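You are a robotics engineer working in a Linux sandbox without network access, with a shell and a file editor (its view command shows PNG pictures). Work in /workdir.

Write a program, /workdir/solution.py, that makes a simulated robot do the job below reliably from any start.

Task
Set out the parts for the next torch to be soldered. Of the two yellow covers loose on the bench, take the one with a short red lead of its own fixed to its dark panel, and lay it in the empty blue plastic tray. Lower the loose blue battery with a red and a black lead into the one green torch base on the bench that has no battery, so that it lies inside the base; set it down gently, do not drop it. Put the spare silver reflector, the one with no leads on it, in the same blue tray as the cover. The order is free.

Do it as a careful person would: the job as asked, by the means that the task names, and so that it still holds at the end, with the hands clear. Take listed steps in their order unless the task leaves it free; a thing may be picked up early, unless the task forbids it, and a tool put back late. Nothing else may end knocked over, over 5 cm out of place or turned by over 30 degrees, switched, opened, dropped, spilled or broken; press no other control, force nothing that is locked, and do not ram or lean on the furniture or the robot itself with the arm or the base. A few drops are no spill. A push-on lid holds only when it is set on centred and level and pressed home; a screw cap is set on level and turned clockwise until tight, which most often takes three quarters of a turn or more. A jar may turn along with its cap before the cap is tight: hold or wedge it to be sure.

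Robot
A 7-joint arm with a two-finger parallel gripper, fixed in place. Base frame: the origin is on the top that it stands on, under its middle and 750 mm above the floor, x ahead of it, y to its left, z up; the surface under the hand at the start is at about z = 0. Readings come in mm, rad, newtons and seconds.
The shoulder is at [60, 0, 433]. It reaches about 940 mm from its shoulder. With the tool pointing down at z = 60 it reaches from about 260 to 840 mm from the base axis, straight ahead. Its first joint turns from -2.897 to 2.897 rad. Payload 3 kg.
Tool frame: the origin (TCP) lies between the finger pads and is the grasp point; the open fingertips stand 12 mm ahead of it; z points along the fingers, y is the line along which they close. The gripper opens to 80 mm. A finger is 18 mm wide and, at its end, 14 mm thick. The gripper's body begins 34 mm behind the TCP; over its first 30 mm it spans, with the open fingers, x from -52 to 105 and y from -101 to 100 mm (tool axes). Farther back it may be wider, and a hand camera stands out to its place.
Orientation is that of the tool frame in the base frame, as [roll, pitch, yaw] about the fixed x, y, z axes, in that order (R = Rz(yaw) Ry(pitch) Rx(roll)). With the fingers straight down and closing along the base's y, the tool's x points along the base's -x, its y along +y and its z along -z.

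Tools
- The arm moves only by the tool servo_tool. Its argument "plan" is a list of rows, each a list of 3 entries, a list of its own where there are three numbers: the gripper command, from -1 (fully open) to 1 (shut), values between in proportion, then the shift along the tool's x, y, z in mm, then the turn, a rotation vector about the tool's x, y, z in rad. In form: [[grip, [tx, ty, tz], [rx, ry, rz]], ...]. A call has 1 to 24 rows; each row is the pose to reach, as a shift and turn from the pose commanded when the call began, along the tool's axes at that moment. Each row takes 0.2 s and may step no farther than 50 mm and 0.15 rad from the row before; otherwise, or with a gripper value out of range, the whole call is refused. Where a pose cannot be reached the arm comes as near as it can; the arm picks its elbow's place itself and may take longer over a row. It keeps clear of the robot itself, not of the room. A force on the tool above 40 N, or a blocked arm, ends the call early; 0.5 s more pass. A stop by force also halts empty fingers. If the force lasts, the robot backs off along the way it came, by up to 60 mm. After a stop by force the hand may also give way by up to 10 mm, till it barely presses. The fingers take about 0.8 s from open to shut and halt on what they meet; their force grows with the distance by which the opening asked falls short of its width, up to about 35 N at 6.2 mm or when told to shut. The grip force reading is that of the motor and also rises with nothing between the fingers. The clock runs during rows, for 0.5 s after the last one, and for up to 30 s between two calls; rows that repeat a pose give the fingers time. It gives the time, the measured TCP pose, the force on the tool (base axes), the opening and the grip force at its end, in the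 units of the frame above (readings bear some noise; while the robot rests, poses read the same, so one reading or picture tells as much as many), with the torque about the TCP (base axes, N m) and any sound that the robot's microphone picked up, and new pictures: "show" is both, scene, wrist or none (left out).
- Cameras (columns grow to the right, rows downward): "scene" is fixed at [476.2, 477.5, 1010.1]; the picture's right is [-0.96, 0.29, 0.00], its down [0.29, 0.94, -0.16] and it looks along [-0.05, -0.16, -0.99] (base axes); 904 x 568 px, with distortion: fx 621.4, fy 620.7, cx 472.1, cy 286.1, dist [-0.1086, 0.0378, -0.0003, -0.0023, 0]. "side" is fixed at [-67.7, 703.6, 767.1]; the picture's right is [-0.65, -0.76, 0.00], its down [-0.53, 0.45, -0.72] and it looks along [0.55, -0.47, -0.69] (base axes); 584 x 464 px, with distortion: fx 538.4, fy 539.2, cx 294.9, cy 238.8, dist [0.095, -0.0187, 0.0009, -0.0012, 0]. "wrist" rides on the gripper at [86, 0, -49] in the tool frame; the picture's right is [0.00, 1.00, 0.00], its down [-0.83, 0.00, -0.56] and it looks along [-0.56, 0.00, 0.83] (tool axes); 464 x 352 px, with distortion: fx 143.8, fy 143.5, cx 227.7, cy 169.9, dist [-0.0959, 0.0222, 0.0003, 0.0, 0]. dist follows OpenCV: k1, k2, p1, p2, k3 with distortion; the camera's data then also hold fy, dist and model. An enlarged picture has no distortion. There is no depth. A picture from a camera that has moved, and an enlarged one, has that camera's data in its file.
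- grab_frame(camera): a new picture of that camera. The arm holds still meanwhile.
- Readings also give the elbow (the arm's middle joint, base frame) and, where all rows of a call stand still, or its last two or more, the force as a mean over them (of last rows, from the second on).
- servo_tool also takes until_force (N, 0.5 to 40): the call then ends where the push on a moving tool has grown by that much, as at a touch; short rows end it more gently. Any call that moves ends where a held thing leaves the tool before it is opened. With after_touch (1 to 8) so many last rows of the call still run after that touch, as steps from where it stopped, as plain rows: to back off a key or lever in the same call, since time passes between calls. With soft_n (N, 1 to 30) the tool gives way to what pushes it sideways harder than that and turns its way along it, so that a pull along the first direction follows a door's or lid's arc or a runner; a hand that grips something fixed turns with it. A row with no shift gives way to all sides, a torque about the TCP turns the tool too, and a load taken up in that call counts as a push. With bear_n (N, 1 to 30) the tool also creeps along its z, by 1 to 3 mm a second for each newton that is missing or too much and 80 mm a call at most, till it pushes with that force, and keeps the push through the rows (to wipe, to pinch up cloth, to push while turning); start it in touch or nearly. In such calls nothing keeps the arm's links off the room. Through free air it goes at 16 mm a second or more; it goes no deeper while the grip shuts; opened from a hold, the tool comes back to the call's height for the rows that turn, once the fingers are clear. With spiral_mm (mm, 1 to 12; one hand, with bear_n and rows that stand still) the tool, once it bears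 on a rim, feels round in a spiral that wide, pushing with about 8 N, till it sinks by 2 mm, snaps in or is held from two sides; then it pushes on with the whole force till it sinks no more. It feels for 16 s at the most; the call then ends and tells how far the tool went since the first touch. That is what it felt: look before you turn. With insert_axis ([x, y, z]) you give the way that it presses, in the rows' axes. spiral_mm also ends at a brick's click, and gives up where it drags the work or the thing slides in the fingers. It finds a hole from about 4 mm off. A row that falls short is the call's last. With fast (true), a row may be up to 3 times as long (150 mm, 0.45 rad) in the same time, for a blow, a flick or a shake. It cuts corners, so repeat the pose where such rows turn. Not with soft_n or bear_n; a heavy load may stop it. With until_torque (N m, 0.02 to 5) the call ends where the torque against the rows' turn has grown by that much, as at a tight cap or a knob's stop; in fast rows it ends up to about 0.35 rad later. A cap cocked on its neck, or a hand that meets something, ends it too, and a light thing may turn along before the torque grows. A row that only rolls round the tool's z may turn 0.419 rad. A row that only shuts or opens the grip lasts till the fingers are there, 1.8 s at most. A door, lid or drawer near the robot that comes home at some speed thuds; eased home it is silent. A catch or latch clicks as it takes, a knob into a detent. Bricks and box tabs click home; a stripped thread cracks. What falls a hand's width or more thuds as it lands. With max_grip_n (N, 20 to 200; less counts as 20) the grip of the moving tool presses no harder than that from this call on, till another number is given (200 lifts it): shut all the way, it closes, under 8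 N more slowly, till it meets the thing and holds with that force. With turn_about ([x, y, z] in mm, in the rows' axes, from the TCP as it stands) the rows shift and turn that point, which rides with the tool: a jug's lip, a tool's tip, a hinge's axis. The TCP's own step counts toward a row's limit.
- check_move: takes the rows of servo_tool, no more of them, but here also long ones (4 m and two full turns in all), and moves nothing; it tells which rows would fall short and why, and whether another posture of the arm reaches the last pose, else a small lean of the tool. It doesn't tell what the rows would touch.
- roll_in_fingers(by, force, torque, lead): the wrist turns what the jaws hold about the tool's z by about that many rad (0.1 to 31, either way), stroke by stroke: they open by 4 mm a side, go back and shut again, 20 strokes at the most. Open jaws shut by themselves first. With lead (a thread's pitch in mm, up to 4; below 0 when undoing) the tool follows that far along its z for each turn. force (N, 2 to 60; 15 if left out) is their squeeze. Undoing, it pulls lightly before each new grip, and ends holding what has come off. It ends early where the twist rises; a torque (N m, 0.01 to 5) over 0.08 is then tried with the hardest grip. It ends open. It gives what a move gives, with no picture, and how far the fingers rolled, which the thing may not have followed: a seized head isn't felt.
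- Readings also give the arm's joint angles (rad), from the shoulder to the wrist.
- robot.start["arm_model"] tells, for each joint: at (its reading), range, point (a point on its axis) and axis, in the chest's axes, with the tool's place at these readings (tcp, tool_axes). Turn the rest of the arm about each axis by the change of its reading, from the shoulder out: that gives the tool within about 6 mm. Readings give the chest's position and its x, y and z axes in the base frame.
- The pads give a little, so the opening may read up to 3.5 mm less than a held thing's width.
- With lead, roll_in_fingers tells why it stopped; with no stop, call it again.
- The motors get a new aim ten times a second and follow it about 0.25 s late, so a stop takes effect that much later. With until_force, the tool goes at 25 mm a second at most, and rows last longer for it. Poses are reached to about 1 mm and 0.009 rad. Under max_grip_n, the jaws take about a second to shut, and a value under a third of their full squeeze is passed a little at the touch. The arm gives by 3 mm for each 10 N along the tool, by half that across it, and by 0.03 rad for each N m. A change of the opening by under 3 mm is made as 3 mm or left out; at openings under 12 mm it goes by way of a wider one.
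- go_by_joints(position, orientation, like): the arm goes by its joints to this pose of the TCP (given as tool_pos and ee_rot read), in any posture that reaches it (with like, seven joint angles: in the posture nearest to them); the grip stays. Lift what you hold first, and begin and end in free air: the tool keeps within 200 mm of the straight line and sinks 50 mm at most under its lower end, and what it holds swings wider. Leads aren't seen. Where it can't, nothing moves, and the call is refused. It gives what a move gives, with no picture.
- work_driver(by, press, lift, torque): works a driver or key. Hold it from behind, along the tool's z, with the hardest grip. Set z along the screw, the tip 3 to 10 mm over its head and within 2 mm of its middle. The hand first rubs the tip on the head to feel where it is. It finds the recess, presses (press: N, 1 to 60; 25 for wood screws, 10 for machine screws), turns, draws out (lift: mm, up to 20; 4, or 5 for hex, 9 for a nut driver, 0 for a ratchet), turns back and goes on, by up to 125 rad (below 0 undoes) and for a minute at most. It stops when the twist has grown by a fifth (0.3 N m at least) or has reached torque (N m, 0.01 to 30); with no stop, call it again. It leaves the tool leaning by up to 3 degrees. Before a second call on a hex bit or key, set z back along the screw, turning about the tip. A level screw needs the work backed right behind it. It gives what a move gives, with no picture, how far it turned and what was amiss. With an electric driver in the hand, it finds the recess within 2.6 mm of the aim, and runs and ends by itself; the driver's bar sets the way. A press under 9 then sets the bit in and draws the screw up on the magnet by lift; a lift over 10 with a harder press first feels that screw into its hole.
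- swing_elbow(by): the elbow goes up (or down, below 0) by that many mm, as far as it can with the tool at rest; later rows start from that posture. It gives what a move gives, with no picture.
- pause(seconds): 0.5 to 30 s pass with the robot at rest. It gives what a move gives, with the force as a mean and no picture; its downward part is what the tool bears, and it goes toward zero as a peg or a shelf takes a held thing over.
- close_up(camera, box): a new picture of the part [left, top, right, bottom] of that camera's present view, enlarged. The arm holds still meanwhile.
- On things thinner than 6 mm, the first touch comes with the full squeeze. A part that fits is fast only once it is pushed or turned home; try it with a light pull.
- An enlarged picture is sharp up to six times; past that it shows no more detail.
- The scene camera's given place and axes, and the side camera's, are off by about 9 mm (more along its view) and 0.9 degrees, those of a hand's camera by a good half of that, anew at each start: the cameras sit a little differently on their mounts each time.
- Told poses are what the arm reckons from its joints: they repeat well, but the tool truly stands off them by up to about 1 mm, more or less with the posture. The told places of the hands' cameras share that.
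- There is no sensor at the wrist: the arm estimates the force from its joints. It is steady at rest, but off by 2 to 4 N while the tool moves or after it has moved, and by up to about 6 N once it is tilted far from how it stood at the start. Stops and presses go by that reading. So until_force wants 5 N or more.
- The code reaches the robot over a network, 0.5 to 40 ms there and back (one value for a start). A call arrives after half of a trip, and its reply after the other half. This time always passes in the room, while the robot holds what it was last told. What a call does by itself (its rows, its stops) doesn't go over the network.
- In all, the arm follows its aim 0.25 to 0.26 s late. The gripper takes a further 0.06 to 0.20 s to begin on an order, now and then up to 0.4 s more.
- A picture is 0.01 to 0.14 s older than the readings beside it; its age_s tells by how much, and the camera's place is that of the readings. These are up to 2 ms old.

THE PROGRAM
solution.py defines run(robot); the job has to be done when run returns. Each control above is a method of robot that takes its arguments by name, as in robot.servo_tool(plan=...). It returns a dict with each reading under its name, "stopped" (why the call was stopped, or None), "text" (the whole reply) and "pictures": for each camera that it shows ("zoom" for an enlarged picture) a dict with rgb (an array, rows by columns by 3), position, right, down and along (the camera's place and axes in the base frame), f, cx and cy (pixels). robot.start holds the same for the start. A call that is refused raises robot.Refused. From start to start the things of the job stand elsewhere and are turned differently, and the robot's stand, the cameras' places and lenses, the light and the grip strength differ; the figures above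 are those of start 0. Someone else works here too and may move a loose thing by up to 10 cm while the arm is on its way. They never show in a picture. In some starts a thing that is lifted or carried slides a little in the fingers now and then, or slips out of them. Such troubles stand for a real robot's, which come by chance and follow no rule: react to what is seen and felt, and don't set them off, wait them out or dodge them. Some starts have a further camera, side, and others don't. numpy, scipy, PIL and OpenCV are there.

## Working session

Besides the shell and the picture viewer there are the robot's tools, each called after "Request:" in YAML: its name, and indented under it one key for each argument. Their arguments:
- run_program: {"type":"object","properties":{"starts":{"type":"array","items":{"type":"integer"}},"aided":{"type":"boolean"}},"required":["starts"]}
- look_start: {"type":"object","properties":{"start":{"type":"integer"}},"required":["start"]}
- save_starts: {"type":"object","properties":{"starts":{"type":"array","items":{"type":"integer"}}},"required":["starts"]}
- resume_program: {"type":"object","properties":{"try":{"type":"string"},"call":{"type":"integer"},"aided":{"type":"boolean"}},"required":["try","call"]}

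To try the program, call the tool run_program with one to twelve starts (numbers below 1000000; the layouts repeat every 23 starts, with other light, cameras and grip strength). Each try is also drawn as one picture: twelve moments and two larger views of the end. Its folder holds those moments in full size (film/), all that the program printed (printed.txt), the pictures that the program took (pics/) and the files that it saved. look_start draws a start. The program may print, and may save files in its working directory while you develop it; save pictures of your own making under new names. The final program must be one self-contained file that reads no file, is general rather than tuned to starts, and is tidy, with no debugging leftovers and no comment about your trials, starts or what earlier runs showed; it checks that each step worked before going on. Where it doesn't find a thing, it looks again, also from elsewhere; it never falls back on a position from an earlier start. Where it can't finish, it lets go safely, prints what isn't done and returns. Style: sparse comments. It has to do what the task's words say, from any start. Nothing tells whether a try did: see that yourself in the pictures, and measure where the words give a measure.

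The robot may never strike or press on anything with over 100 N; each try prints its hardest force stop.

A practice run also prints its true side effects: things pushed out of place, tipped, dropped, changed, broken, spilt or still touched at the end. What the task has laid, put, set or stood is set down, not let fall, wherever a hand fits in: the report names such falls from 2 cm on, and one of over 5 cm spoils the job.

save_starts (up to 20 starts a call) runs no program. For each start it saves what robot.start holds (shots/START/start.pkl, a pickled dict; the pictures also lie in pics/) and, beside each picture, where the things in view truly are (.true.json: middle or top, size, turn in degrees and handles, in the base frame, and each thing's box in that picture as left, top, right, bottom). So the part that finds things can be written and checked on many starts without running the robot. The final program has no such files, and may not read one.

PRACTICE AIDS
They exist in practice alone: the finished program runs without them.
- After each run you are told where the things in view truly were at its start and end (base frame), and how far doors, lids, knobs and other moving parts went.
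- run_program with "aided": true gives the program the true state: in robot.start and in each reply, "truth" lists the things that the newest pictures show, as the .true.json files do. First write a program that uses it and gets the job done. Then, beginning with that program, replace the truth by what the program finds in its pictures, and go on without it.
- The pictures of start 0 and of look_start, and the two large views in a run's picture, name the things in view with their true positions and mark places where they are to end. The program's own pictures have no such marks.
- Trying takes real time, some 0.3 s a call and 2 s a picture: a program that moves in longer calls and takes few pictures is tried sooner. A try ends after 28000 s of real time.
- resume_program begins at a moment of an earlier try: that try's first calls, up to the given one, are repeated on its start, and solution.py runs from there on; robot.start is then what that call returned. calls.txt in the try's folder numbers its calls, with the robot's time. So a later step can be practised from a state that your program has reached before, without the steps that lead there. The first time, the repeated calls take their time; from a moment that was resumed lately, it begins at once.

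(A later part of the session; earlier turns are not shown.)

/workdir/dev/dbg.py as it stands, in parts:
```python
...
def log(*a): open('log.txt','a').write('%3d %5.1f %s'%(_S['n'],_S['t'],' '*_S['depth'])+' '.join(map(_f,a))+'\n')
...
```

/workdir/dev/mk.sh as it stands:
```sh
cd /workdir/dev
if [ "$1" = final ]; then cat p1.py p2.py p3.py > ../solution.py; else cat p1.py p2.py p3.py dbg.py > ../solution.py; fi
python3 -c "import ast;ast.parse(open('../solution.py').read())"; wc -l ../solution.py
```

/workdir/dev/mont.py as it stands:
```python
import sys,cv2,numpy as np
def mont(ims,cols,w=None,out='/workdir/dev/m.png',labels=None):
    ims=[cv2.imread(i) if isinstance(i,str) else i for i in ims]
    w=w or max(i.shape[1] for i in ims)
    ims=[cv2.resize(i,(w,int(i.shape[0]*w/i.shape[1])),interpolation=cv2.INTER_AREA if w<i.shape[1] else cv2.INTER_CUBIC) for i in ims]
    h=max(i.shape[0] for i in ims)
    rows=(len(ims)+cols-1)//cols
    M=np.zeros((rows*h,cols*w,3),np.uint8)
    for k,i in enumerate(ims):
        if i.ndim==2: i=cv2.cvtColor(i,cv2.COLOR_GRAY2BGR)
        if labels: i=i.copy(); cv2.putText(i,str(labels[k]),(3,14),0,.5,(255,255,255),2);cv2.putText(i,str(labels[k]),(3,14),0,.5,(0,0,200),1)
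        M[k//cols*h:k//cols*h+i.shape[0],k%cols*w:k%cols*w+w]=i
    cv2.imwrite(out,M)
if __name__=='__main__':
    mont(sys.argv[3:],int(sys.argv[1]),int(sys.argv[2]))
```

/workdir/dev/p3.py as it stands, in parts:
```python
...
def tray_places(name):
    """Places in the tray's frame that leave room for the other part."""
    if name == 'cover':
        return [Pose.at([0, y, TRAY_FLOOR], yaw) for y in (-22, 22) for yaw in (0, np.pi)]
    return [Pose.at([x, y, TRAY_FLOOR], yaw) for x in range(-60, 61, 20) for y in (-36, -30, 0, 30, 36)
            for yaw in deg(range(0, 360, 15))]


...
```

```bash
cd /workdir; cat > dev/lg.sh <<'EOF'
grep -v -E '  fit|choose|calibrate' /workdir/runs/$1/log.txt | sed -E 's/the force on the tool changed by as much as was asked; the commanded po?s?//; s/ p0.0 r0.0//g' | cut -c1-${2:-170}
EOF
sh dev/lg.sh 016_start9 | grep -E 'look_over|options|stop|lower|set_down|press|confirm|tray <' | cut -c1-165
```

```text
  5   6.7  look_over [230.5, -225.2, 0.0] -> . [-1.4, 0.2, 0.5, 2.7, -0.2, 0.6, 0.1]
  6   6.7  examine tray <233.5 -231.2 0.0 y100.0> -> <233.2 -232.4 1.0 y98.4> | None true [232.0, -231.0, 15.0] 8.00 0
  8  11.4  look_over [275.5, -801.2, 0.0] -> . [-1.4, 1.2, 0.4, 1.0, -0.7, 1.0, -1.7]
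 13  14.2  look_over [479.5, -696.2, 0.0] -> . [-1.2, 1.1, 0.4, 1.1, -0.8, 1.0, -1.6]
 14  14.2    options ((4.80 [321.0, 7.5, 7.9] 782.91) (4.96 [321.0, 7.5, 3.9] 782.91))
 18  18.1  confirm cover -> True | <486.8 -702.2 -0.2 y-95.6 p-1.2 r-1.4> true [487.0, -704.0, 10.0] -96.00 175
 20  21.6  lower <492.1 -652.9 20.5 y-95.4 p6.8 r-173.4> 4 6 -> -0.44 [0.0, -0.3, 0.7] 54.10 [-1.3, 1.5, 0.6, 0.9, -0.8, 0.8, -2.2]
 23  24.2    options ((0.94 [152.8, 8.1, 7.2] 344.34) (1.36 [159.7, 8.1, 7.2] 326.34))
 28  30.6  confirm tray -> True | <233.2 -232.3 0.4 y98.3> true [232.0, -231.0, 15.0] 8.00 0
 30  33.5   lower <262.3 -278.3 33.1 y98.3 p7.8 r-169.6> 4 6 -> -0.31 [-1.1, -0.9, 1.3] 38.20 [-0.9, 0.6, -0.1, 2.6, -0.4, 0.1, 0.8]
 31  36.8    stop stopped in row 14:  [262.4, -278.4, 22.4] [-2.1, -0.3, 2.7] 38.20
 32  38.0    stop stopped in row 4:  [262.7, -278.7, 22.3] [-1.4, -0.5, 2.1] 38.20
 32  38.0   lower <262.3 -278.3 17.1 y98.3 p7.8 r-169.6> 1 5 -> 5.19 [-1.4, -0.5, 2.1] 38.20 [-0.9, 0.7, -0.1, 2.6, -0.4, 0.1, 0.8]
 34  40.7  set_down <254.9 -229.1 3.4 y98.3> -> -0.81
 37  43.7  look_over [233.2, -232.3, 0.4] -> . [-1.2, 0.2, 0.1, 2.7, 0.1, 0.5, 0.3]
 38  43.7  examine tray <236.2 -235.3 0.0 y100.0> -> <236.0 -234.8 0.7 y100.5> | <233.2 -232.3 0.4 y98.3> true [236.0, -233.0, 15.0] 10.00 0
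 39  43.7  look_over [255.2, -229.5, 2.6] -> . [-1.2, 0.2, 0.1, 2.7, 0.1, 0.5, 0.3]
 42  47.3  look_over [194.5, -570.2, 26.6] -> . [-1.4, 0.8, -0.0, 1.6, 0.1, 1.0, 0.4]
 43  47.3    options ((0.01 [226.7, -0.0, -0.0] 595.38) (0.09 [241.7, 0.0, -0.0] 595.38))
 47  52.1  confirm reflector -> True | <197.2 -578.9 27.2 y-102.1 p88.9 r102.1> true [198.0, -578.0, 14.0] -32.00 0
 49  55.5  lower <197.2 -578.9 25.7 y150.0 p0.5 r178.8> 4 6 -> -0.02 [0.7, 0.3, 1.3] 64.00 [-1.5, 0.9, 0.1, 1.9, -0.2, 0.4, -0.7]
 52  58.8    options ((0.58 [267.9, 1.0, -1.2] 317.55) (0.88 [237.9, 1.0, -1.2] 316.98))
 56  61.7  confirm tray -> True | <235.6 -234.7 0.6 y100.4> true [236.0, -233.0, 15.0] 10.00 0
 58  64.8   lower <206.5 -281.4 39.0 y-154.6 p1.0 r178.9> 4 6 -> -0.23 [2.2, 0.2, 0.8] 44.50 [-0.9, 0.7, -0.3, 2.7, -0.7, -0.2, -0.9]
 59  68.0    stop stopped in row 14:  [206.8, -281.4, 28.2] [0.4, -0.8, 3.6] 44.50
 60  69.0    stop stopped in row 2:  [206.8, -281.4, 28.2] [0.7, -0.7, 3.1] 44.50
 60  69.0   lower <206.5 -281.4 23.0 y-154.6 p1.0 r178.9> 1 5 -> 5.17 [0.7, -0.7, 3.1] 44.50 [-0.9, 0.7, -0.3, 2.7, -0.7, -0.3, -0.9]
 62  71.7  set_down <207.4 -280.6 30.2 y55.4 p90.0 r0.0> -> -0.83
 65  75.3  look_over [235.6, -234.7, 0.6] -> . [-1.0, 0.1, 0.3, 2.7, -0.4, 0.5, -0.3]
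 66  75.3  examine tray <235.6 -234.7 0.0 y100.0> -> <236.9 -233.3 1.4 y100.4> | <235.6 -234.7 0.6 y100.4> true [236.0, -233.0, 15.0] 10.00 0
 68  77.4  look_over [207.7, -280.6, 29.3] -> . [-1.1, 0.2, 0.1, 2.6, -0.3, 0.6, -0.2]
 71  80.7  look_over [365.5, -486.2, 0.0] -> . [-1.1, 0.8, 0.2, 1.6, -0.3, 1.0, -0.3]
 74  85.1  look_over [422.5, -774.2, 9.0] -> . [-1.2, 1.1, 0.3, 1.0, -0.6, 0.9, -2.0]
 75  85.1    options ((8.77 [353.5, 28.0, 0.0] 834.21) (9.63 [353.5, 28.0, 0.0] 837.20))
 79  89.2  confirm battery -> True | <429.0 -780.3 9.0 y-71.0 p0.5 r-0.0> true [430.0, -781.0, 9.0] -71.00 11
 81  92.7  lower <419.5 -752.8 17.4 y-70.9 p28.5 r180.0> 4 6 -> 0.15 [0.0, 1.2, 1.3] 31.70 [-1.3, 1.6, 0.4, 0.6, -0.7, 0.4, -2.7]
 85  95.1    options ((0.63 [179.7, 23.9, -0.0] 596.33) (0.64 [179.7, 23.9, -0.0] 620.33))
 92 105.4   lower <270.6 -558.4 29.0 y110.4 p24.7 r180.0> 4 6 -> -0.09 [-0.5, -2.8, 1.5] 16.90 [-1.2, 1.0, -0.0, 1.5, 0.0, 1.0, 0.0]
 93 109.0    stop stopped in row 15:  [270.9, -559.2, 18.2] [1.5, -1.7, 2.5] 16.90
 94 110.2    stop stopped in row 3:  [270.1, -558.6, 18.0] [-0.1, -0.1, 3.8] 16.90
 94 110.2   lower <270.6 -558.4 13.0 y110.4 p24.7 r180.0> 1 5 -> 5.01 [-0.1, -0.1, 3.8] 16.90 [-1.2, 1.1, -0.0, 1.5, 0.0, 1.0, -0.0]
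 96 112.8  set_down <260.6 -531.4 9.0 y110.7> -> -0.99
 99 116.2  look_over [369.7, -492.1, -0.1] -> . [-1.1, 0.8, 0.1, 1.5, -0.1, 1.1, 0.0]
102 118.3  look_over [260.2, -531.6, 8.1] -> . [-1.2, 0.8, -0.0, 1.6, 0.0, 1.0, -0.0]
103 118.3    options ((0.00 [270.0, -0.0, -0.0] 568.73) (2.66 [90.0, 0.0, 0.0] 568.73))
107 123.3  confirm battery -> True | <260.0 -532.1 9.9 y110.8 p0.3 r-0.0> true [261.0, -531.0, 9.0] 111.00 11
109 126.8  lower <260.1 -532.2 25.4 y-159.2 p-0.0 r179.7> 4 6 -> -0.44 [0.0, -1.4, 0.5] 79.80 [-1.4, 0.9, 0.2, 2.0, -0.4, 0.3, -1.3]
115 131.7  confirm base -> True | <369.3 -491.1 1.4 y97.8 p-0.1 r0.7> true [369.0, -490.0, 11.0] 98.00 4
117 134.8   lower <376.9 -526.5 41.4 y-170.9 p0.6 r175.2> 4 6 -> -0.43 [1.4, 0.6, 0.8] 63.70 [-1.2, 0.9, 0.2, 1.8, -0.3, 0.6, -1.0]
118 137.1   lower <376.9 -526.5 33.4 y-170.9 p0.6 r175.2> 1 8 -> 2.27 [-0.3, -0.8, 5.7] 63.70 [-1.2, 0.9, 0.2, 1.8, -0.3, 0.6, -1.0]
120 140.1  set_down <378.0 -524.5 15.4 y97.7 p3.9 r0.7> -> 4.27
123 143.1  look_over [369.3, -491.1, 1.4] -> . [-1.0, 0.6, 0.1, 1.9, -0.5, 0.8, -0.8]
126 144.7  look_over [378.1, -525.1, 19.6] -> . [-1.0, 0.7, 0.1, 1.8, -0.4, 0.8, -0.8]
127 144.7     options ((0.00 [247.2, -0.0, -0.0] 613.52) (1.89 [67.2, -0.0, -0.0] 613.52))
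131 148.4   confirm base -> True | <369.2 -490.7 0.9 y98.4 p-0.1 r0.4> true [369.0, -490.0, 11.0] 98.00 4
132 150.6   lower <377.9 -524.8 48.7 y-171.5 p-0.0 r180.0> 4 6 -> -0.31 [0.8, 0.5, 1.5] 0.00 [-1.2, 0.9, 0.2, 1.8, -0.3, 0.4, -1.0]
133 155.0    stop stopped in row 19:  [378.1, -525.5, 36.1] [-0.8, -0.7, 2.0] 0.00
134 157.2    stop stopped in row 9:  [378.0, -525.4, 36.1] [-1.4, -0.4, 2.7] 0.00
134 157.2   lower <377.9 -524.8 28.7 y-171.5 p-0.0 r180.0> 1 14 -> 7.39 [-1.4, -0.4, 2.7] 0.00 [-1.2, 0.9, 0.2, 1.8, -0.3, 0.4, -1.0]
135 158.5  press_home <377.9 -524.8 19.2 y98.5 p3.1 r0.0> -> True
138 162.0  look_over [369.2, -490.7, 0.9] -> . [-1.0, 0.7, 0.1, 1.8, -0.4, 0.9, -0.7]
141 163.5  look_over [377.9, -524.8, 19.2] -> . [-1.0, 0.8, 0.1, 1.6, -0.3, 0.9, -0.7]
144 166.6  look_over [236.9, -233.3, 1.4] -> . [-0.9, 0.1, 0.1, 2.7, -0.4, 0.5, -0.3]
145 166.6  examine tray <236.9 -233.3 0.0 y100.0> -> <237.0 -233.3 1.4 y100.4> | <236.9 -233.3 1.4 y100.4> true [236.0, -233.0, 15.0] 10.00 0
146 166.6  look_over [257.4, -230.1, 0.4] -> . [-0.9, 0.1, 0.1, 2.7, -0.4, 0.5, -0.3]
149 168.9  look_over [208.5, -281.0, 30.4] -> . [-1.0, 0.2, 0.0, 2.6, -0.2, 0.6, -0.2]
```

```bash
cd /workdir/dev; sed -i 's/for y in (-22, 22) for yaw/for y in (-17, 17) for yaw/' p3.py; sh mk.sh
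```

```text
1185 ../solution.py
```

Request:
run_program:
  starts: [46,47,49,50,52,53]
  aided: true

```text
start 46: the program ran to its end; ended at 621 s after 553 calls; force stops 0; side effects: none; picture: runs/017_start46/film.png
truly, at the start (base frame, mm): cover with a red lead middle [654.0, 537.0, 10.0], turned -5.0 degrees; finished goods tray middle [306.0, 338.0, 15.0], turned -99.0 degrees; wired battery middle [731.0, 480.0, 9.0], turned 19.0 degrees; empty torch base middle [531.0, 257.0, 11.0], turned 128.0 degrees; spare reflector middle [480.0, 399.0, 14.0], turned -159.0 degrees; battery clip middle [547.0, 224.0, 14.0], slid to -0.0 (shut 0.0, open 2.0)
truly, at the end (base frame, mm): cover with a red lead middle [310.0, 355.0, 12.0], turned 171.0 degrees; finished goods tray middle [306.0, 338.0, 15.0], turned -99.0 degrees; wired battery middle [555.0, 228.0, 14.0], turned 128.0 degrees; empty torch base middle [530.0, 254.0, 11.0], turned 128.0 degrees; spare reflector middle [280.0, 306.0, 17.0], turned -154.0 degrees; battery clip middle [546.0, 222.0, 13.0], slid to 0.8 (shut 0.0, open 2.0); black lead middle [530.0, 256.0, 22.0], turned to 34.0 degrees (shut 0.0, open 360.0); red lead middle [535.0, 258.0, 20.0], turned to 49.1 degrees (shut 0.0, open 360.0); black lead middle [539.0, 259.0, 19.0], turned to 96.0 degrees (shut 0.0, open 360.0); black lead middle [519.0, 247.0, 22.0], turned to 1.1 degrees (shut 0.0, open 360.0); red lead middle [524.0, 262.0, 22.0], turned to -19.4 degrees (shut 0.0, open 360.0); red lead middle [512.0, 261.0, 22.0], turned to -0.4 degrees (shut 0.0, open 360.0); torch button middle [504.0, 252.0, 16.0], slid to -0.0 (shut 0.0, open 2.0); reflector lug middle [465.0, 299.0, 24.0],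 slid to -0.0 (shut 0.0, open 2.0); black lead middle [632.0, 322.0, 19.0], turned to -0.0 degrees (shut 0.0, open 360.0); black lead middle [601.0, 350.0, 9.0], turned to -0.0 degrees (shut 0.0, open 360.0)
truly, parts that move: battery clip slides from 0 (shut) to 2 (open) mm: -0 at the start, -0 to 1.5 on the way, 0.8 at the end; reflector lead turns from 0 (shut) to 360 (open) degrees: -0 at the start, -0 to -0 on the way, -0 at the end; reflector lead turns from 0 (shut) to 360 (open) degrees: 0 at the start, 0 to 0 on the way, 0 at the end; reflector turns from 0 (shut) to 360 (open) degrees: -0 at the start, -0 to -0 on the way, -0 at the end; reflector lead turns from 0 (shut) to 360 (open) degrees: 0 at the start, 0 to 0 on the way, -0 at the end; reflector lead turns from 0 (shut) to 360 (open) degrees: 0 at the start, 0 to 0 on the way, 0 at the end; torch button slides from 0 (shut) to 2 (open) mm: -0 at the start, -0 to -0 on the way, -0 at the end; reflector lead turns from 0 (shut) to 360 (open) degrees: -0 at the start, -0 to -0 on the way, -0 at the end
[175] the fingers met something at the battery
[218] the fingers met something at the battery
[269] the fingers met something at the battery
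[312] the fingers met something at the battery
[355] the fingers met something at the battery
[399] the fingers met something at the battery
[451] the fingers met something at the battery
[494] the fingers met something at the battery
[538] the fingers met something at the battery
[553] Not done: battery

start 47: the program ran to its end; ended at 161 s after 148 calls; force stops 0; side effects: none; picture: runs/017_start47/film.png
truly, at the start (base frame, mm): cover with a red lead middle [654.0, 537.0, 10.0], turned -5.0 degrees; finished goods tray middle [300.0, 289.0, 15.0], turned -163.0 degrees; wired battery middle [731.0, 480.0, 9.0], turned 19.0 degrees; empty torch base middle [519.0, 255.0, 11.0], turned -28.0 degrees; spare reflector middle [518.0, 404.0, 14.0], turned -178.0 degrees
truly, at the end (base frame, mm): cover with a red lead middle [284.0, 283.0, 12.0], turned -73.0 degrees; finished goods tray middle [300.0, 289.0, 15.0], turned -163.0 degrees; wired battery middle [487.0, 268.0, 14.0], turned -28.0 degrees; empty torch base middle [519.0, 255.0, 11.0], turned -28.0 degrees; spare reflector middle [335.0, 299.0, 17.0], turned 124.0 degrees; red lead middle [281.0, 289.0, 13.0], turned to -0.4 degrees (shut 0.0, open 360.0); red lead middle [281.0, 275.0, 15.0], turned to -0.9 degrees (shut 0.0, open 360.0); red lead middle [283.0, 262.0, 16.0], turned to -1.3 degrees (shut 0.0, open 360.0); reflector lead middle [392.0, 518.0, 26.0], turned to -0.0 degrees (shut 0.0, open 360.0); reflector lead middle [348.0, 526.0, 20.0], turned to 0.0 degrees (shut 0.0, open 360.0); reflector middle [323.0, 530.0, 17.0], turned to -0.0 degrees (shut 0.0, open 360.0); battery clip middle [492.0, 278.0, 14.0], slid to 0.8 (shut 0.0, open 2.0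); reflector lead middle [417.0, 528.0, 22.0], turned to -0.0 degrees (shut 0.0, open 360.0); reflector lead middle [356.0, 560.0, 23.0], turned to 0.0 degrees (shut 0.0, open 360.0); reflector lead middle [313.0, 575.0, 19.0], turned to 0.0 degrees (shut 0.0, open 360.0); green torch base middle [457.0, 541.0, 11.0], turned -156.0 degrees
truly, parts that move: reflector lead turns from 0 (shut) to 360 (open) degrees: -0 at the start, -0 to -0 on the way, -0 at the end; reflector lead turns from 0 (shut) to 360 (open) degrees: 0 at the start, 0 to 0 on the way, 0 at the end; reflector lead turns from 0 (shut) to 360 (open) degrees: 0 at the start, 0 to 0 on the way, -0 at the end; reflector turns from 0 (shut) to 360 (open) degrees: -0 at the start, -0 to -0 on the way, -0 at the end; reflector lead turns from 0 (shut) to 360 (open) degrees: 0 at the start, 0 to 0 on the way, 0 at the end; reflector lead turns from 0 (shut) to 360 (open) degrees: 0 at the start, 0 to 0 on the way, 0 at the end; reflector turns from 0 (shut) to 360 (open) degrees: -0.1 at the start, -0.1 to -0.1 on the way, -0.1 at the end; battery clip slides from 0 (shut) to 2 (open) mm: -0 at the start, -0 to 1.2 on the way, 0.8 at the end
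[148] All three parts are in place.

start 49: the program ran to its end; ended at 173 s after 149 calls; force stops 0; side effects: none; picture: runs/017_start49/film.png
truly, at the start (base frame, mm): cover with a red lead middle [654.0, 487.0, 10.0], turned -5.0 degrees; finished goods tray middle [188.0, 314.0, 15.0], turned -103.0 degrees; wired battery middle [731.0, 430.0, 9.0], turned 19.0 degrees; empty torch base middle [520.0, 294.0, 11.0], turned 124.0 degrees; spare reflector middle [393.0, 320.0, 14.0], turned -160.0 degrees; led strip middle [616.0, 336.0, 1.0], turned -50.0 degrees; torch base with white tape middle [722.0, 235.0, 11.0], turned -17.0 degrees; led strip middle [667.0, 346.0, 1.0], turned 5.0 degrees; led strip middle [679.0, 370.0, 1.0], turned -47.0 degrees; yellow torch cover middle [759.0, 282.0, 9.0], turned -12.0 degrees; reflector lead middle [392.0, 468.0, 26.0], turned to -0.0 degrees (shut 0.0, open 360.0); led strip middle [557.0, 469.0, 2.0], turned -134.0 degrees; reflector lead middle [417.0, 478.0, 22.0], turned to 0.0 degrees (shut 0.0, open 360.0); led strip middle [533.0, 470.0, 1.0], turned -65.0 degrees; solder wire middle [673.0, 419.0, 1.0], turned 0.0 degrees; green torch base middle [457.0, 491.0, 11.0], turned -156.0 degrees
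truly, at the end (base frame, mm): cover with a red lead middle [191.0, 333.0, 12.0], turned 167.0 degrees; finished goods tray middle [188.0, 314.0, 15.0], turned -103.0 degrees; wired battery middle [540.0, 267.0, 14.0], turned 125.0 degrees; empty torch base middle [518.0, 293.0, 11.0], turned 125.0 degrees; spare reflector middle [219.0, 268.0, 17.0], turned -159.0 degrees; red lead middle [198.0, 333.0, 13.0], turned to -0.5 degrees (shut 0.0, open 360.0); red lead middle [186.0, 339.0, 15.0], turned to -1.0 degrees (shut 0.0, open 360.0); red lead middle [174.0, 344.0, 16.0], turned to -1.6 degrees (shut 0.0, open 360.0); reflector middle [323.0, 480.0, 17.0], turned to -0.0 degrees (shut 0.0, open 360.0); reflector lead middle [348.0, 476.0, 20.0], turned to 0.0 degrees (shut 0.0, open 360.0); reflector lead middle [392.0, 468.0, 26.0], turned to -0.0 degrees (shut 0.0, open 360.0); reflector lead middle [332.0, 511.0, 23.0], turned to 0.0 degrees (shut 0.0, open 360.0); reflector middle [287.0, 528.0, 17.0], turned to -0.1 degrees (shut 0.0, open 360.0); reflector lead middle [313.0, 525.0, 19.0], turned to 0.0 degrees (shut 0.0, open 360.0); reflector lead middle [356.0, 510.0, 23.0], turned to 0.0 degrees (shut 0.0, open 360.0); reflector lead middle [417.0, 478.0, 22.0], turned to -0.0 degrees (shut 0.0, open 360.0)
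truly, parts that move: reflector lead turns from 0 (shut) to 360 (open) degrees: -0 at the start, -0 to -0 on the way, -0 at the end; reflector lead turns from 0 (shut) to 360 (open) degrees: 0 at the start, 0 to 0 on the way, -0 at the end; reflector turns from 0 (shut) to 360 (open) degrees: -0 at the start, -0 to -0 on the way, -0 at the end; reflector turns from 0 (shut) to 360 (open) degrees: -0.1 at the start, -0.1 to -0.1 on the way, -0.1 at the end; reflector lead turns from 0 (shut) to 360 (open) degrees: 0 at the start, 0 to 0 on the way, 0 at the end; reflector lead turns from 0 (shut) to 360 (open) degrees: 0 at the start, 0 to 0 on the way, 0 at the end; reflector lead turns from 0 (shut) to 360 (open) degrees: 0 at the start, 0 to 0 on the way, 0 at the end; reflector lead turns from 0 (shut) to 360 (open) degrees: 0 at the start, 0 to 0 on the way, 0 at the end
[149] All three parts are in place.

start 50: the program ran to its end; ended at 240 s after 207 calls; force stops 1, the hardest at 40 N; side effects: none; picture: runs/017_start50/film.png
truly, at the start (base frame, mm): cover with a red lead middle [654.0, 587.0, 10.0], turned -5.0 degrees; finished goods tray middle [200.0, 358.0, 15.0], turned 91.0 degrees; wired battery middle [731.0, 530.0, 9.0], turned 19.0 degrees; empty torch base middle [460.0, 443.0, 11.0], turned -178.0 degrees; spare reflector middle [440.0, 308.0, 14.0], turned -76.0 degrees; reflector lead middle [417.0, 578.0, 22.0], turned to 0.0 degrees (shut 0.0, open 360.0); led strip middle [616.0, 436.0, 1.0], turned -50.0 degrees; reflector lead middle [348.0, 576.0, 20.0], turned to 0.0 degrees (shut 0.0, open 360.0); reflector middle [323.0, 580.0, 17.0], turned to -0.0 degrees (shut 0.0, open 360.0); green torch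 base middle [457.0, 591.0, 11.0], turned -156.0 degrees; reflector lead middle [356.0, 610.0, 23.0], turned to 0.0 degrees (shut 0.0, open 360.0); led strip middle [533.0, 570.0, 1.0], turned -65.0 degrees; reflector lead middle [378.0, 621.0, 22.0], turned to -0.0 degrees (shut 0.0, open 360.0); reflector lead middle [332.0, 611.0, 23.0], turned to 0.0 degrees (shut 0.0, open 360.0); led strip middle [557.0, 569.0, 2.0], turned -134.0 degrees; led strip middle [667.0, 446.0, 1.0], turned 5.0 degrees
truly, at the end (base frame, mm): cover with a red lead middle [198.0, 378.0, 12.0], turned -179.0 degrees; finished goods tray middle [201.0, 359.0, 15.0], turned 91.0 degrees; wired battery middle [495.0, 448.0, 14.0], turned -178.0 degrees; empty torch base middle [460.0, 443.0, 11.0], turned -178.0 degrees; spare reflector middle [243.0, 324.0, 17.0], turned -59.0 degrees; reflector middle [323.0, 580.0, 17.0], turned to -0.0 degrees (shut 0.0, open 360.0); reflector lead middle [348.0, 576.0, 20.0], turned to 0.0 degrees (shut 0.0, open 360.0); reflector lead middle [332.0, 611.0, 23.0], turned to 0.0 degrees (shut 0.0, open 360.0); reflector middle [287.0, 628.0, 17.0], turned to -0.1 degrees (shut 0.0, open 360.0); reflector lead middle [313.0, 625.0, 19.0], turned to 0.0 degrees (shut 0.0, open 360.0); reflector lead middle [356.0, 610.0, 23.0], turned to 0.0 degrees (shut 0.0, open 360.0); reflector lead middle [417.0, 578.0, 22.0], turned to -0.0 degrees (shut 0.0, open 360.0); reflector lead middle [378.0, 621.0, 22.0], turned to -0.0 degrees (shut 0.0, open 360.0); battery clip middle [496.0, 437.0, 14.0], slid to 0.8 (shut 0.0, open 2.0); conveyor switch middle [6.0, 622.0, 69.0], turned to -24.0 degrees (shut -24.0, open 24.0); green torch base middle [457.0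, 591.0, 11.0], turned -156.0 degrees
truly, parts that move: reflector lead turns from 0 (shut) to 360 (open) degrees: 0 at the start, 0 to 0 on the way, -0 at the end; reflector lead turns from 0 (shut) to 360 (open) degrees: 0 at the start, 0 to 0 on the way, 0 at the end; reflector turns from 0 (shut) to 360 (open) degrees: -0 at the start, -0 to -0 on the way, -0 at the end; reflector lead turns from 0 (shut) to 360 (open) degrees: 0 at the start, 0 to 0 on the way, 0 at the end; reflector lead turns from 0 (shut) to 360 (open) degrees: -0 at the start, -0 to -0 on the way, -0 at the end; reflector lead turns from 0 (shut) to 360 (open) degrees: 0 at the start, 0 to 0 on the way, 0 at the end; reflector turns from 0 (shut) to 360 (open) degrees: -0 at the start, -0 to -0 on the way, -0 at the end; reflector turns from 0 (shut) to 360 (open) degrees: -0.1 at the start, -0.1 to -0.1 on the way, -0.1 at the end
[163] the fingers met something at the battery
[207] All three parts are in place.

start 52: the program ran to its end; ended at 163 s after 144 calls; force stops 0; side effects: none; picture: runs/017_start52/film.png
truly, at the start (base frame, mm): cover with a red lead middle [654.0, 537.0, 10.0], turned -5.0 degrees; finished goods tray middle [249.0, 285.0, 15.0], turned 13.0 degrees; wired battery middle [731.0, 480.0, 9.0], turned 19.0 degrees; empty torch base middle [541.0, 267.0, 11.0], turned -104.0 degrees; spare reflector middle [388.0, 258.0, 14.0], turned 76.0 degrees; reflector middle [323.0, 530.0, 17.0], turned to -0.0 degrees (shut 0.0, open 360.0); reflector lead middle [348.0, 526.0, 20.0], turned to 0.0 degrees (shut 0.0, open 360.0); reflector lead middle [370.0, 510.0, 25.0], turned to 0.0 degrees (shut 0.0, open 360.0); reflector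 middle [287.0, 578.0, 17.0], turned to -0.1 degrees (shut 0.0, open 360.0); reflector lead middle [356.0, 560.0, 23.0], turned to 0.0 degrees (shut 0.0, open 360.0); reflector lead middle [392.0, 518.0, 26.0], turned to -0.0 degrees (shut 0.0, open 360.0); conveyor switch middle [6.0, 572.0, 69.0], turned to -24.0 degrees (shut -24.0, open 24.0); reflector lead middle [378.0, 571.0, 22.0], turned to -0.0 degrees (shut 0.0, open 360.0); torch button middle [407.0, 565.0, 17.0], slid to -0.0 (shut 0.0, open 2.0); torch button middle [452.0, 516.0, 17.0], slid to -0.0 (shut 0.0, open 2.0); reflector middle [255.0, 681.0, 15.0], turned to 0.0 degrees (shut 0.0, open 360.0)
truly, at the end (base frame, mm): cover with a red lead middle [232.0, 280.0, 12.0], turned -77.0 degrees; finished goods tray middle [249.0, 285.0, 15.0], turned 13.0 degrees; wired battery middle [545.0, 302.0, 14.0], turned -103.0 degrees; empty torch base middle [540.0, 267.0, 11.0], turned -103.0 degrees; spare reflector middle [279.0, 313.0, 17.0], turned -1.0 degrees; red lead middle [229.0, 286.0, 13.0], turned to -0.4 degrees (shut 0.0, open 360.0); red lead middle [228.0, 273.0, 15.0], turned to -0.9 degrees (shut 0.0, open 360.0); reflector lead middle [370.0, 510.0, 25.0], turned to 0.0 degrees (shut 0.0, open 360.0); reflector lead middle [392.0, 518.0, 26.0], turned to -0.0 degrees (shut 0.0, open 360.0); reflector lead middle [348.0, 526.0, 20.0], turned to 0.0 degrees (shut 0.0, open 360.0); reflector middle [323.0, 530.0, 17.0], turned to -0.0 degrees (shut 0.0, open 360.0); torch button middle [452.0, 516.0, 17.0], slid to -0.0 (shut 0.0, open 2.0); reflector lead middle [356.0, 560.0, 23.0], turned to 0.0 degrees (shut 0.0, open 360.0); reflector lead middle [378.0, 571.0, 22.0], turned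 to -0.0 degrees (shut 0.0, open 360.0); torch button middle [407.0, 565.0, 17.0], slid to -0.0 (shut 0.0, open 2.0); green torch base middle [457.0, 541.0, 11.0], turned -156.0 degrees
truly, parts that move: reflector turns from 0 (shut) to 360 (open) degrees: -0 at the start, -0 to -0 on the way, -0 at the end; reflector lead turns from 0 (shut) to 360 (open) degrees: 0 at the start, 0 to 0 on the way, 0 at the end; reflector lead turns from 0 (shut) to 360 (open) degrees: 0 at the start, 0 to 0 on the way, 0 at the end; reflector turns from 0 (shut) to 360 (open) degrees: -0.1 at the start, -0.1 to -0.1 on the way, -0.1 at the end; reflector lead turns from 0 (shut) to 360 (open) degrees: 0 at the start, 0 to 0 on the way, 0 at the end; reflector lead turns from 0 (shut) to 360 (open) degrees: -0 at the start, -0 to -0 on the way, -0 at the end; conveyor switch turns from -24 (shut) to 24 (open) degrees: -24 at the start, -24 to -24 on the way, -24 at the end; reflector lead turns from 0 (shut) to 360 (open) degrees: -0 at the start, -0 to -0 on the way, -0 at the end
[144] All three parts are in place.

start 53: the program ran to its end; ended at 174 s after 151 calls; force stops 0; side effects: none; picture: runs/017_start53/film.png
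truly, at the start (base frame, mm): cover with a red lead middle [654.0, 487.0, 10.0], turned -5.0 degrees; finished goods tray middle [201.0, 342.0, 15.0], turned -59.0 degrees; wired battery middle [731.0, 430.0, 9.0], turned 19.0 degrees; empty torch base middle [552.0, 277.0, 11.0], turned -1.0 degrees; spare reflector middle [397.0, 333.0, 14.0], turned -179.0 degrees; black lead middle [629.0, 270.0, 18.0], turned to 5.4 degrees (shut 0.0, open 360.0); led strip middle [616.0, 336.0, 1.0], turned -50.0 degrees; green torch base middle [457.0, 491.0, 11.0], turned -156.0 degrees; black lead middle [670.0, 257.0, 22.0], turned to 10.8 degrees (shut 0.0, open 360.0); led strip middle [533.0, 470.0, 1.0], turned -65.0 degrees; led strip middle [557.0, 469.0, 2.0], turned -134.0 degrees; led strip middle [667.0, 346.0, 1.0], turned 5.0 degrees; reflector middle [323.0, 480.0, 17.0], turned to -0.0 degrees (shut 0.0, open 360.0); led strip middle [679.0, 370.0, 1.0], turned -47.0 degrees; black lead middle [711.0, 245.0, 23.0], turned to -8.2 degrees (shut 0.0, open 360.0); green torch base middle [413.0, 540.0, 11.0], turned -160.0 degrees
truly, at the end (base frame, mm): cover with a red lead middle [212.0, 327.0, 12.0], turned 31.0 degrees; finished goods tray middle [201.0, 342.0, 15.0], turned -59.0 degrees; wired battery middle [517.0, 272.0, 14.0], turned 0.0 degrees; empty torch base middle [553.0, 276.0, 11.0], turned 0.0 degrees; spare reflector middle [150.0, 353.0, 17.0], turned -149.0 degrees; conveyor switch middle [6.0, 522.0, 69.0], turned to -24.0 degrees (shut -24.0, open 24.0); red lead middle [207.0, 322.0, 13.0], turned to -0.4 degrees (shut 0.0, open 360.0); reflector middle [287.0, 528.0, 17.0], turned to -0.1 degrees (shut 0.0, open 360.0); reflector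 middle [323.0, 480.0, 17.0], turned to -0.0 degrees (shut 0.0, open 360.0); grey soldering station plug middle [-120.0, 433.0, 14.0], turned 0.0 degrees; reflector lead middle [348.0, 476.0, 20.0], turned to 0.0 degrees (shut 0.0, open 360.0); reflector lead middle [370.0, 460.0, 25.0], turned to 0.0 degrees (shut 0.0, open 360.0); reflector middle [255.0, 631.0, 15.0], turned to 0.0 degrees (shut 0.0, open 360.0); reflector lead middle [392.0, 468.0, 26.0], turned to -0.0 degrees (shut 0.0, open 360.0); grey soldering station cord middle [-170.0, 443.0, 8.0]; reflector middle [349.0, 607.0, 15.0], turned to -0.0 degrees (shut 0.0, open 360.0)
truly, parts that move: black lead turns from 0 (shut) to 360 (open) degrees: 5.4 at the start, 5.4 to 5.4 on the way, 5.4 at the end; black lead turns from 0 (shut) to 360 (open) degrees: 10.8 at the start, 10.8 to 10.8 on the way, 10.8 at the end; reflector turns from 0 (shut) to 360 (open) degrees: -0 at the start, -0 to -0 on the way, -0 at the end; black lead turns from 0 (shut) to 360 (open) degrees: -8.2 at the start, -8.2 to -8.2 on the way, -8.2 at the end; reflector turns from 0 (shut) to 360 (open) degrees: -0 at the start, -0 to -0 on the way, -0 at the end; reflector turns from 0 (shut) to 360 (open) degrees: -0.1 at the start, -0.1 to -0.1 on the way, -0.1 at the end; reflector lead turns from 0 (shut) to 360 (open) degrees: 0 at the start, 0 to 0 on the way, 0 at the end; conveyor switch turns from -24 (shut) to 24 (open) degrees: -24 at the start, -24 to -24 on the way, -24 at the end
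[151] All three parts are in place.
```

```bash
cd /workdir; sh dev/lg.sh 017_start46 | awk '$1>=106 && $1<=178' | grep -E 'examine|stop|lower|set_down|press|confirm|hold|!!' | cut -c1-175; echo; sh dev/lg.sh 017_start50 | awk '$1>=76 && $1<=195' | grep -E 'examine batt|stop|lower|set_down|press|hold|!!' | cut -c1-175
```

```text
106 114.5    stop stopped in row 4:  [548.1, 437.0, 15.7] [0.5, -0.8, 1.7] 16.80
106 114.5   lower <547.9 436.8 11.5 y-79.9 p18.9 r-180.0> 1 5 -> 4.17 [0.5, -0.8, 1.7] 16.80 [0.7, 1.1, 0.2, 1.4, -0.5, 0.9, -0.6]
108 117.1  set_down <553.2 407.9 9.0 y-80.4> -> -1.83
112 120.5  examine base <532.7 257.7 0.0 y130.0> -> <531.8 257.7 -2.0 y128.2 p1.2 r-0.3> | <532.7 257.7 -2.4 y128.1 p1.0 r-0.4> true [531.0, 257.0, 11.0] 128.00 5
115 122.8  examine battery <553.3 410.0 9.0 y100.0> -> <552.8 409.7 8.7 y-80.3> | <553.3 408.0 7.2 y-80.7 p0.0 r-0.3> true [552.0, 408.0, 9.0] -81.00 11
119 127.8  confirm battery -> True | <553.0 408.8 10.2 y-80.2 p0.2 r-0.0> true [552.0, 408.0, 9.0] -81.00 11
121 131.3  lower <553.0 408.9 25.7 y9.8 p-0.0 r179.8> 4 6 -> -0.23 [1.4, -0.9, 0.2] 79.80 [0.2, 1.1, 0.5, 1.7, -0.8, 0.6, -2.2]
124 134.4  check_hold -> None slide [-0.7, 0.2, 2.0] [-0.4, 0.0, -0.3] w 63.70 z 65.70
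127 140.5  check_hold -> None slide [-1.7, -0.3, 2.0] [0.0, 0.0, 0.3] w 63.70 z 68.70
128 140.5  confirm base -> True | <533.2 257.2 0.2 y128.0 p0.8 r-2.4> true [531.0, 257.0, 11.0] 128.00 5
130 143.7   lower <556.0 229.7 41.3 y-141.7 p-2.4 r175.2> 4 6 -> -0.02 [0.6, -0.9, -1.5] 63.70 [0.2, 0.8, 0.1, 2.1, -0.0, 0.2, -0.3]
131 145.6    stop stopped in row 7:  [556.5, 229.5, 38.2] [0.0, -1.4, 0.0] 63.70
132 147.3   lower <556.0 229.7 33.3 y-141.7 p-2.4 r175.2> 1 8 -> 0.08 [-1.6, -1.7, 0.4] 63.70 [0.3, 0.8, 0.1, 2.1, -0.0, 0.2, -0.3]
134 149.9  set_down <557.2 232.1 13.9 y128.2 p4.8 r-2.4> -> 2.08
138 152.9  examine base <533.2 257.2 0.0 y130.0> -> <534.5 256.3 -2.1 y128.4 p0.5 r-0.1> | <533.2 257.2 0.2 y128.0 p0.8 r-2.4> true [532.0, 256.0, 11.0] 128.00 6
140 152.9  examine battery <560.1 230.1 9.0 y130.0> -> <558.3 232.1 9.7 y128.6 p0.1 r0.0> | <556.1 232.1 16.0 y128.4 p4.8 r-2.5> true [555.0, 232.0, 17.0] 128.00 9
144 156.8   confirm base -> True | <535.1 256.7 -1.1 y128.3 p0.5 r-2.5> true [532.0, 256.0, 11.0] 128.00 6
145 159.0   lower <558.3 232.1 46.7 y-141.6 p0.0 r180.0> 4 6 -> 0.14 [0.3, -1.5, -0.1] 0.00 [0.4, 0.8, 0.1, 2.1, -0.2, 0.3, -0.1]
146 163.1    stop stopped in row 18:  [559.3, 232.2, 36.6] [-0.2, -0.7, -0.4] 0.00
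147 165.3    stop stopped in row 9:  [558.5, 233.1, 36.7] [-0.1, -0.4, 1.2] 0.00
147 165.3   lower <558.3 232.1 26.7 y-141.6 p0.0 r180.0> 1 14 -> 10.04 [-0.1, -0.4, 1.2] 0.00 [0.4, 0.8, 0.1, 2.1, -0.2, 0.3, -0.1]
148 166.7  press_home <558.3 232.1 9.7 y128.6 p0.1 r0.0> -> False
152 170.5  examine base <532.1 256.7 0.0 y130.0> -> <534.0 256.1 -2.0 y128.1 p0.5 r-0.2> | <535.1 256.7 -1.1 y128.3 p0.5 r-2.5> true [531.0, 256.0, 11.0] 128.00 6
154 170.5  examine battery <558.3 230.1 9.0 y130.0> -> <557.6 231.7 9.1 y128.5 p-0.0 r-0.0> | <558.3 232.1 9.7 y128.6 p0.1 r0.0> true [555.0, 231.0, 14.0] 128.00 6
158 174.6   confirm base -> True | <534.6 256.5 -1.3 y128.1 p0.4 r-2.4> true [531.0, 256.0, 11.0] 128.00 6
159 176.8   lower <557.6 231.7 46.7 y-141.9 p0.0 r180.0> 4 6 -> -0.10 [0.0, 0.6, 1.7] 0.00 [0.4, 0.8, 0.1, 2.1, -0.2, 0.3, -0.1]
160 181.0    stop stopped in row 18:  [557.9, 232.6, 36.5] [0.9, -1.1, 1.2] 0.00
161 183.2    stop stopped in row 9:  [558.6, 232.5, 36.6] [-0.3, -1.4, 2.9] 0.00
161 183.2   lower <557.6 231.7 26.7 y-141.9 p0.0 r180.0> 1 14 -> 9.90 [-0.3, -1.4, 2.9] 0.00 [0.4, 0.8, 0.1, 2.1, -0.2, 0.3, -0.1]
162 184.5  press_home <557.6 231.7 9.1 y128.5 p-0.0 r-0.0> -> False
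166 188.0  examine base <534.6 256.5 0.0 y130.0> -> <534.1 256.1 -2.1 y128.1 p0.4 r-0.2> | <534.6 256.5 -1.3 y128.1 p0.4 r-2.4> true [531.0, 256.0, 11.0] 128.00 6
168 188.0  examine battery <557.6 229.7 9.0 y130.0> -> <557.6 231.8 9.1 y128.4> | <557.6 231.7 9.1 y128.5 p-0.0 r-0.0> true [555.0, 231.0, 14.0] 128.00 6
172 191.3  confirm battery -> True | <557.6 231.9 12.1 y128.4 p4.6 r-0.1> true [555.0, 231.0, 14.0] 128.00 6
174 194.6   stop stopped in row 9:  [558.2, 231.4, 33.0] [0.6, -0.4, 0.6] 80.10
175 195.6   stop stopped in row 3:  [558.4, 231.7, 32.9] [1.2, 0.3, 2.7] 80.10
175 195.6  lower <558.3 230.9 27.6 y-141.6 p-0.1 r175.4> 4 6 -> 5.33 [1.2, 0.3, 2.7] 80.10 [0.2, 0.8, 0.2, 2.1, -0.1, 0.3, -0.2]
175 195.6 !! the fingers met something at the battery

 77  92.7  lower <703.5 520.0 17.9 y18.8 p28.5 r-180.0> 4 6 -> -0.44 [-1.0, 0.5, 1.6] 32.10 [0.6, 1.6, 0.2, 0.7, -0.8, 0.5, -2.3]
 80  95.2  check_hold -> None slide [1.8, 0.0, 0.5] [0.2, 3.4, -0.4] w 16.90 z 57.70
 87 102.4  check_hold -> None slide [1.2, -0.3, 0.2] [0.3, 3.0, -0.5] w 16.90 z 58.20
 90 105.5   lower <560.2 369.1 28.7 y-144.1 p25.0 r180.0> 4 6 -> -1.03 [-0.2, 0.4, -1.0] 16.90 [0.6, 1.1, -0.0, 1.3, 0.0, 1.1, 0.0]
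 91 108.4    stop stopped in row 12:  [560.5, 369.1, 19.7] [-0.2, 0.0, 0.2] 16.90
 92 110.3    stop stopped in row 7:  [560.7, 369.2, 17.5] [-0.2, -0.1, 1.0] 16.90
 93 111.7    stop stopped in row 4:  [560.6, 369.1, 17.6] [-0.8, -0.4, 1.5] 16.90
 93 111.7   lower <560.2 369.1 12.7 y-144.1 p25.0 r180.0> 1 5 -> 4.87 [-0.8, -0.4, 1.5] 16.90 [0.6, 1.1, -0.0, 1.3, 0.0, 1.1, -0.0]
 95 114.3  set_down <536.3 351.6 9.0 y-143.6> -> -1.13
102 120.2  examine battery <536.8 351.4 9.0 y40.0> -> <537.7 353.0 9.1 y-143.5> | <536.8 351.4 7.8 y-143.3 p-0.2 r0.1> true [536.0, 352.0, 9.0] -144.00 11
108 128.8  lower <537.4 352.7 24.4 y-53.3 p0.0 r179.7> 4 6 -> 0.30 [-1.5, 1.9, 1.6] 79.60 [0.4, 0.9, 0.2, 1.9, -0.4, 0.4, -1.3]
111 132.0  check_hold -> None slide [-0.4, -0.2, 0.6] [-0.5, 0.0, -0.7] w 64.00 z 64.30
113 134.3  check_hold -> None slide [-1.4, -0.1, 1.1] [0.4, -0.0, 0.5] w 63.90 z 70.70
116 137.3   lower <496.7 448.2 41.0 y-87.6 p-0.0 r175.7> 4 6 -> 0.29 [-0.7, 0.2, 1.6] 63.90 [0.6, 0.9, 0.2, 1.7, -0.2, 0.5, -0.7]
117 139.8   lower <496.7 448.2 33.0 y-87.6 p-0.0 r175.7> 1 8 -> 2.99 [-0.3, -1.1, 6.3] 63.90 [0.6, 0.9, 0.2, 1.7, -0.2, 0.5, -0.7]
119 143.3  set_down <495.5 449.6 14.5 y-178.2 p3.9 r0.0> -> 4.99
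126 148.0  examine battery <496.5 449.9 9.0 y0.0> -> <496.0 450.0 21.0 y-177.8 p3.2 r-0.1> | <496.5 449.9 19.5 y-178.0 p3.7 r0.3> true [496.0, 449.0, 22.0] -178.00 15
131 154.1   lower <496.0 450.0 48.2 y-87.8 p0.0 r180.0> 4 6 -> -0.50 [0.7, 1.4, 1.2] 0.00 [0.7, 0.9, 0.1, 1.8, -0.2, 0.5, -0.6]
132 157.7    stop stopped in row 16: the force on the tool passed its limit at 40 N (the readings are from a [496.3, 449.8, 37.0] [0.3, 1.7, 1.2] 0.00
133 159.6    stop stopped in row 7:  [496.7, 449.9, 37.0] [-2.4, 0.3, 2.6] 0.00
133 159.6   lower <496.0 450.0 28.2 y-87.8 p0.0 r180.0> 1 14 -> 8.80 [-2.4, 0.3, 2.6] 0.00 [0.7, 0.9, 0.1, 1.8, -0.2, 0.5, -0.6]
134 160.9  press_home <496.0 450.0 21.0 y-177.8 p3.2 r-0.1> -> False
141 166.2  examine battery <494.0 448.0 9.0 y0.0> -> <494.2 449.5 11.8 y-177.9 p2.1 r-0.0> | <496.0 450.0 21.0 y-177.8 p3.2 r-0.1> true [495.0, 448.0, 14.0] -178.00 12
146 172.4   lower <494.2 449.5 48.5 y-87.8 p0.0 r180.0> 4 6 -> 0.31 [-0.3, -0.1, 1.2] 0.00 [0.6, 0.9, 0.2, 1.8, -0.3, 0.5, -0.6]
147 177.0    stop stopped in row 20:  [493.8, 450.0, 37.3] [-0.6, 0.2, 0.6] 0.00
148 179.0    stop stopped in row 7:  [493.9, 449.7, 37.2] [-0.1, -0.6, -0.4] 0.00
148 179.0   lower <494.2 449.5 28.5 y-87.8 p0.0 r180.0> 1 14 -> 8.71 [-0.1, -0.6, -0.4] 0.00 [0.6, 0.9, 0.2, 1.8, -0.3, 0.5, -0.6]
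149 180.3  press_home <494.2 449.5 11.8 y-177.9 p2.1 r-0.0> -> False
156 185.6  examine battery <496.2 449.5 9.0 y0.0> -> <494.2 449.4 12.0 y-177.8 p1.5 r-0.0> | <494.2 449.5 11.8 y-177.9 p2.1 r-0.0> true [495.0, 448.0, 14.0] -178.00 12
162 192.1   stop stopped in row 9:  [496.5, 450.5, 34.3] [-0.9, 0.8, 1.3] 80.00
163 193.3   stop stopped in row 3:  [495.8, 450.4, 33.7] [-1.2, 0.6, 1.3] 80.00
163 193.3  lower <495.6 449.5 29.5 y-87.9 p-0.1 r176.4> 4 6 -> 4.18 [-1.2, 0.6, 1.3] 80.00 [0.6, 1.0, 0.2, 1.7, -0.2, 0.5, -0.7]
163 193.3 !! the fingers met something at the battery
169 196.6  examine battery <496.7 449.5 9.0 y0.0> -> <495.5 449.4 9.4 y-177.9 p0.2 r-0.0> | <494.7 449.5 14.0 y-177.9 p3.6 r-0.1> true [495.0, 448.0, 14.0] -178.00 12
174 202.9   lower <495.5 449.4 48.5 y-87.8 p0.0 r180.0> 4 6 -> 0.74 [-1.8, 0.1, -0.9] 0.00 [0.6, 0.9, 0.2, 1.8, -0.3, 0.5, -0.6]
175 207.1    stop stopped in row 19:  [495.7, 449.1, 37.0] [0.1, -0.1, 1.8] 0.00
176 209.1    stop stopped in row 7:  [495.5, 449.3, 37.0] [-0.2, -0.8, 1.5] 0.00
176 209.1   lower <495.5 449.4 28.5 y-87.8 p0.0 r180.0> 1 14 -> 8.54 [-0.2, -0.8, 1.5] 0.00 [0.6, 0.9, 0.2, 1.8, -0.3, 0.5, -0.6]
177 210.4  press_home <495.5 449.4 9.4 y-177.9 p0.2 r-0.0> -> False
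184 215.7  examine battery <495.5 449.4 9.0 y0.0> -> <495.1 449.6 11.9 y-177.8 p1.3 r-0.0> | <495.5 449.4 9.4 y-177.9 p0.2 r-0.0> true [495.0, 448.0, 14.0] -178.00 12
189 222.0   lower <495.1 449.6 48.4 y-87.8 p0.0 r180.0> 4 6 -> -0.13 [-0.5, 0.1, 0.5] 0.00 [0.6, 0.9, 0.2, 1.8, -0.3, 0.5, -0.6]
190 226.2    stop stopped in row 18:  [495.1, 449.7, 36.9] [-1.4, -0.2, 1.7] 0.00
191 228.1    stop stopped in row 7:  [495.2, 449.7, 36.9] [-1.3, -0.6, 1.6] 0.00
191 228.1   lower <495.1 449.6 28.4 y-87.8 p0.0 r180.0> 1 14 -> 8.47 [-1.3, -0.6, 1.6] 0.00 [0.6, 0.9, 0.2, 1.8, -0.3, 0.5, -0.6]
192 229.5  press_home <495.1 449.6 11.9 y-177.8 p1.3 r-0.0> -> True
```

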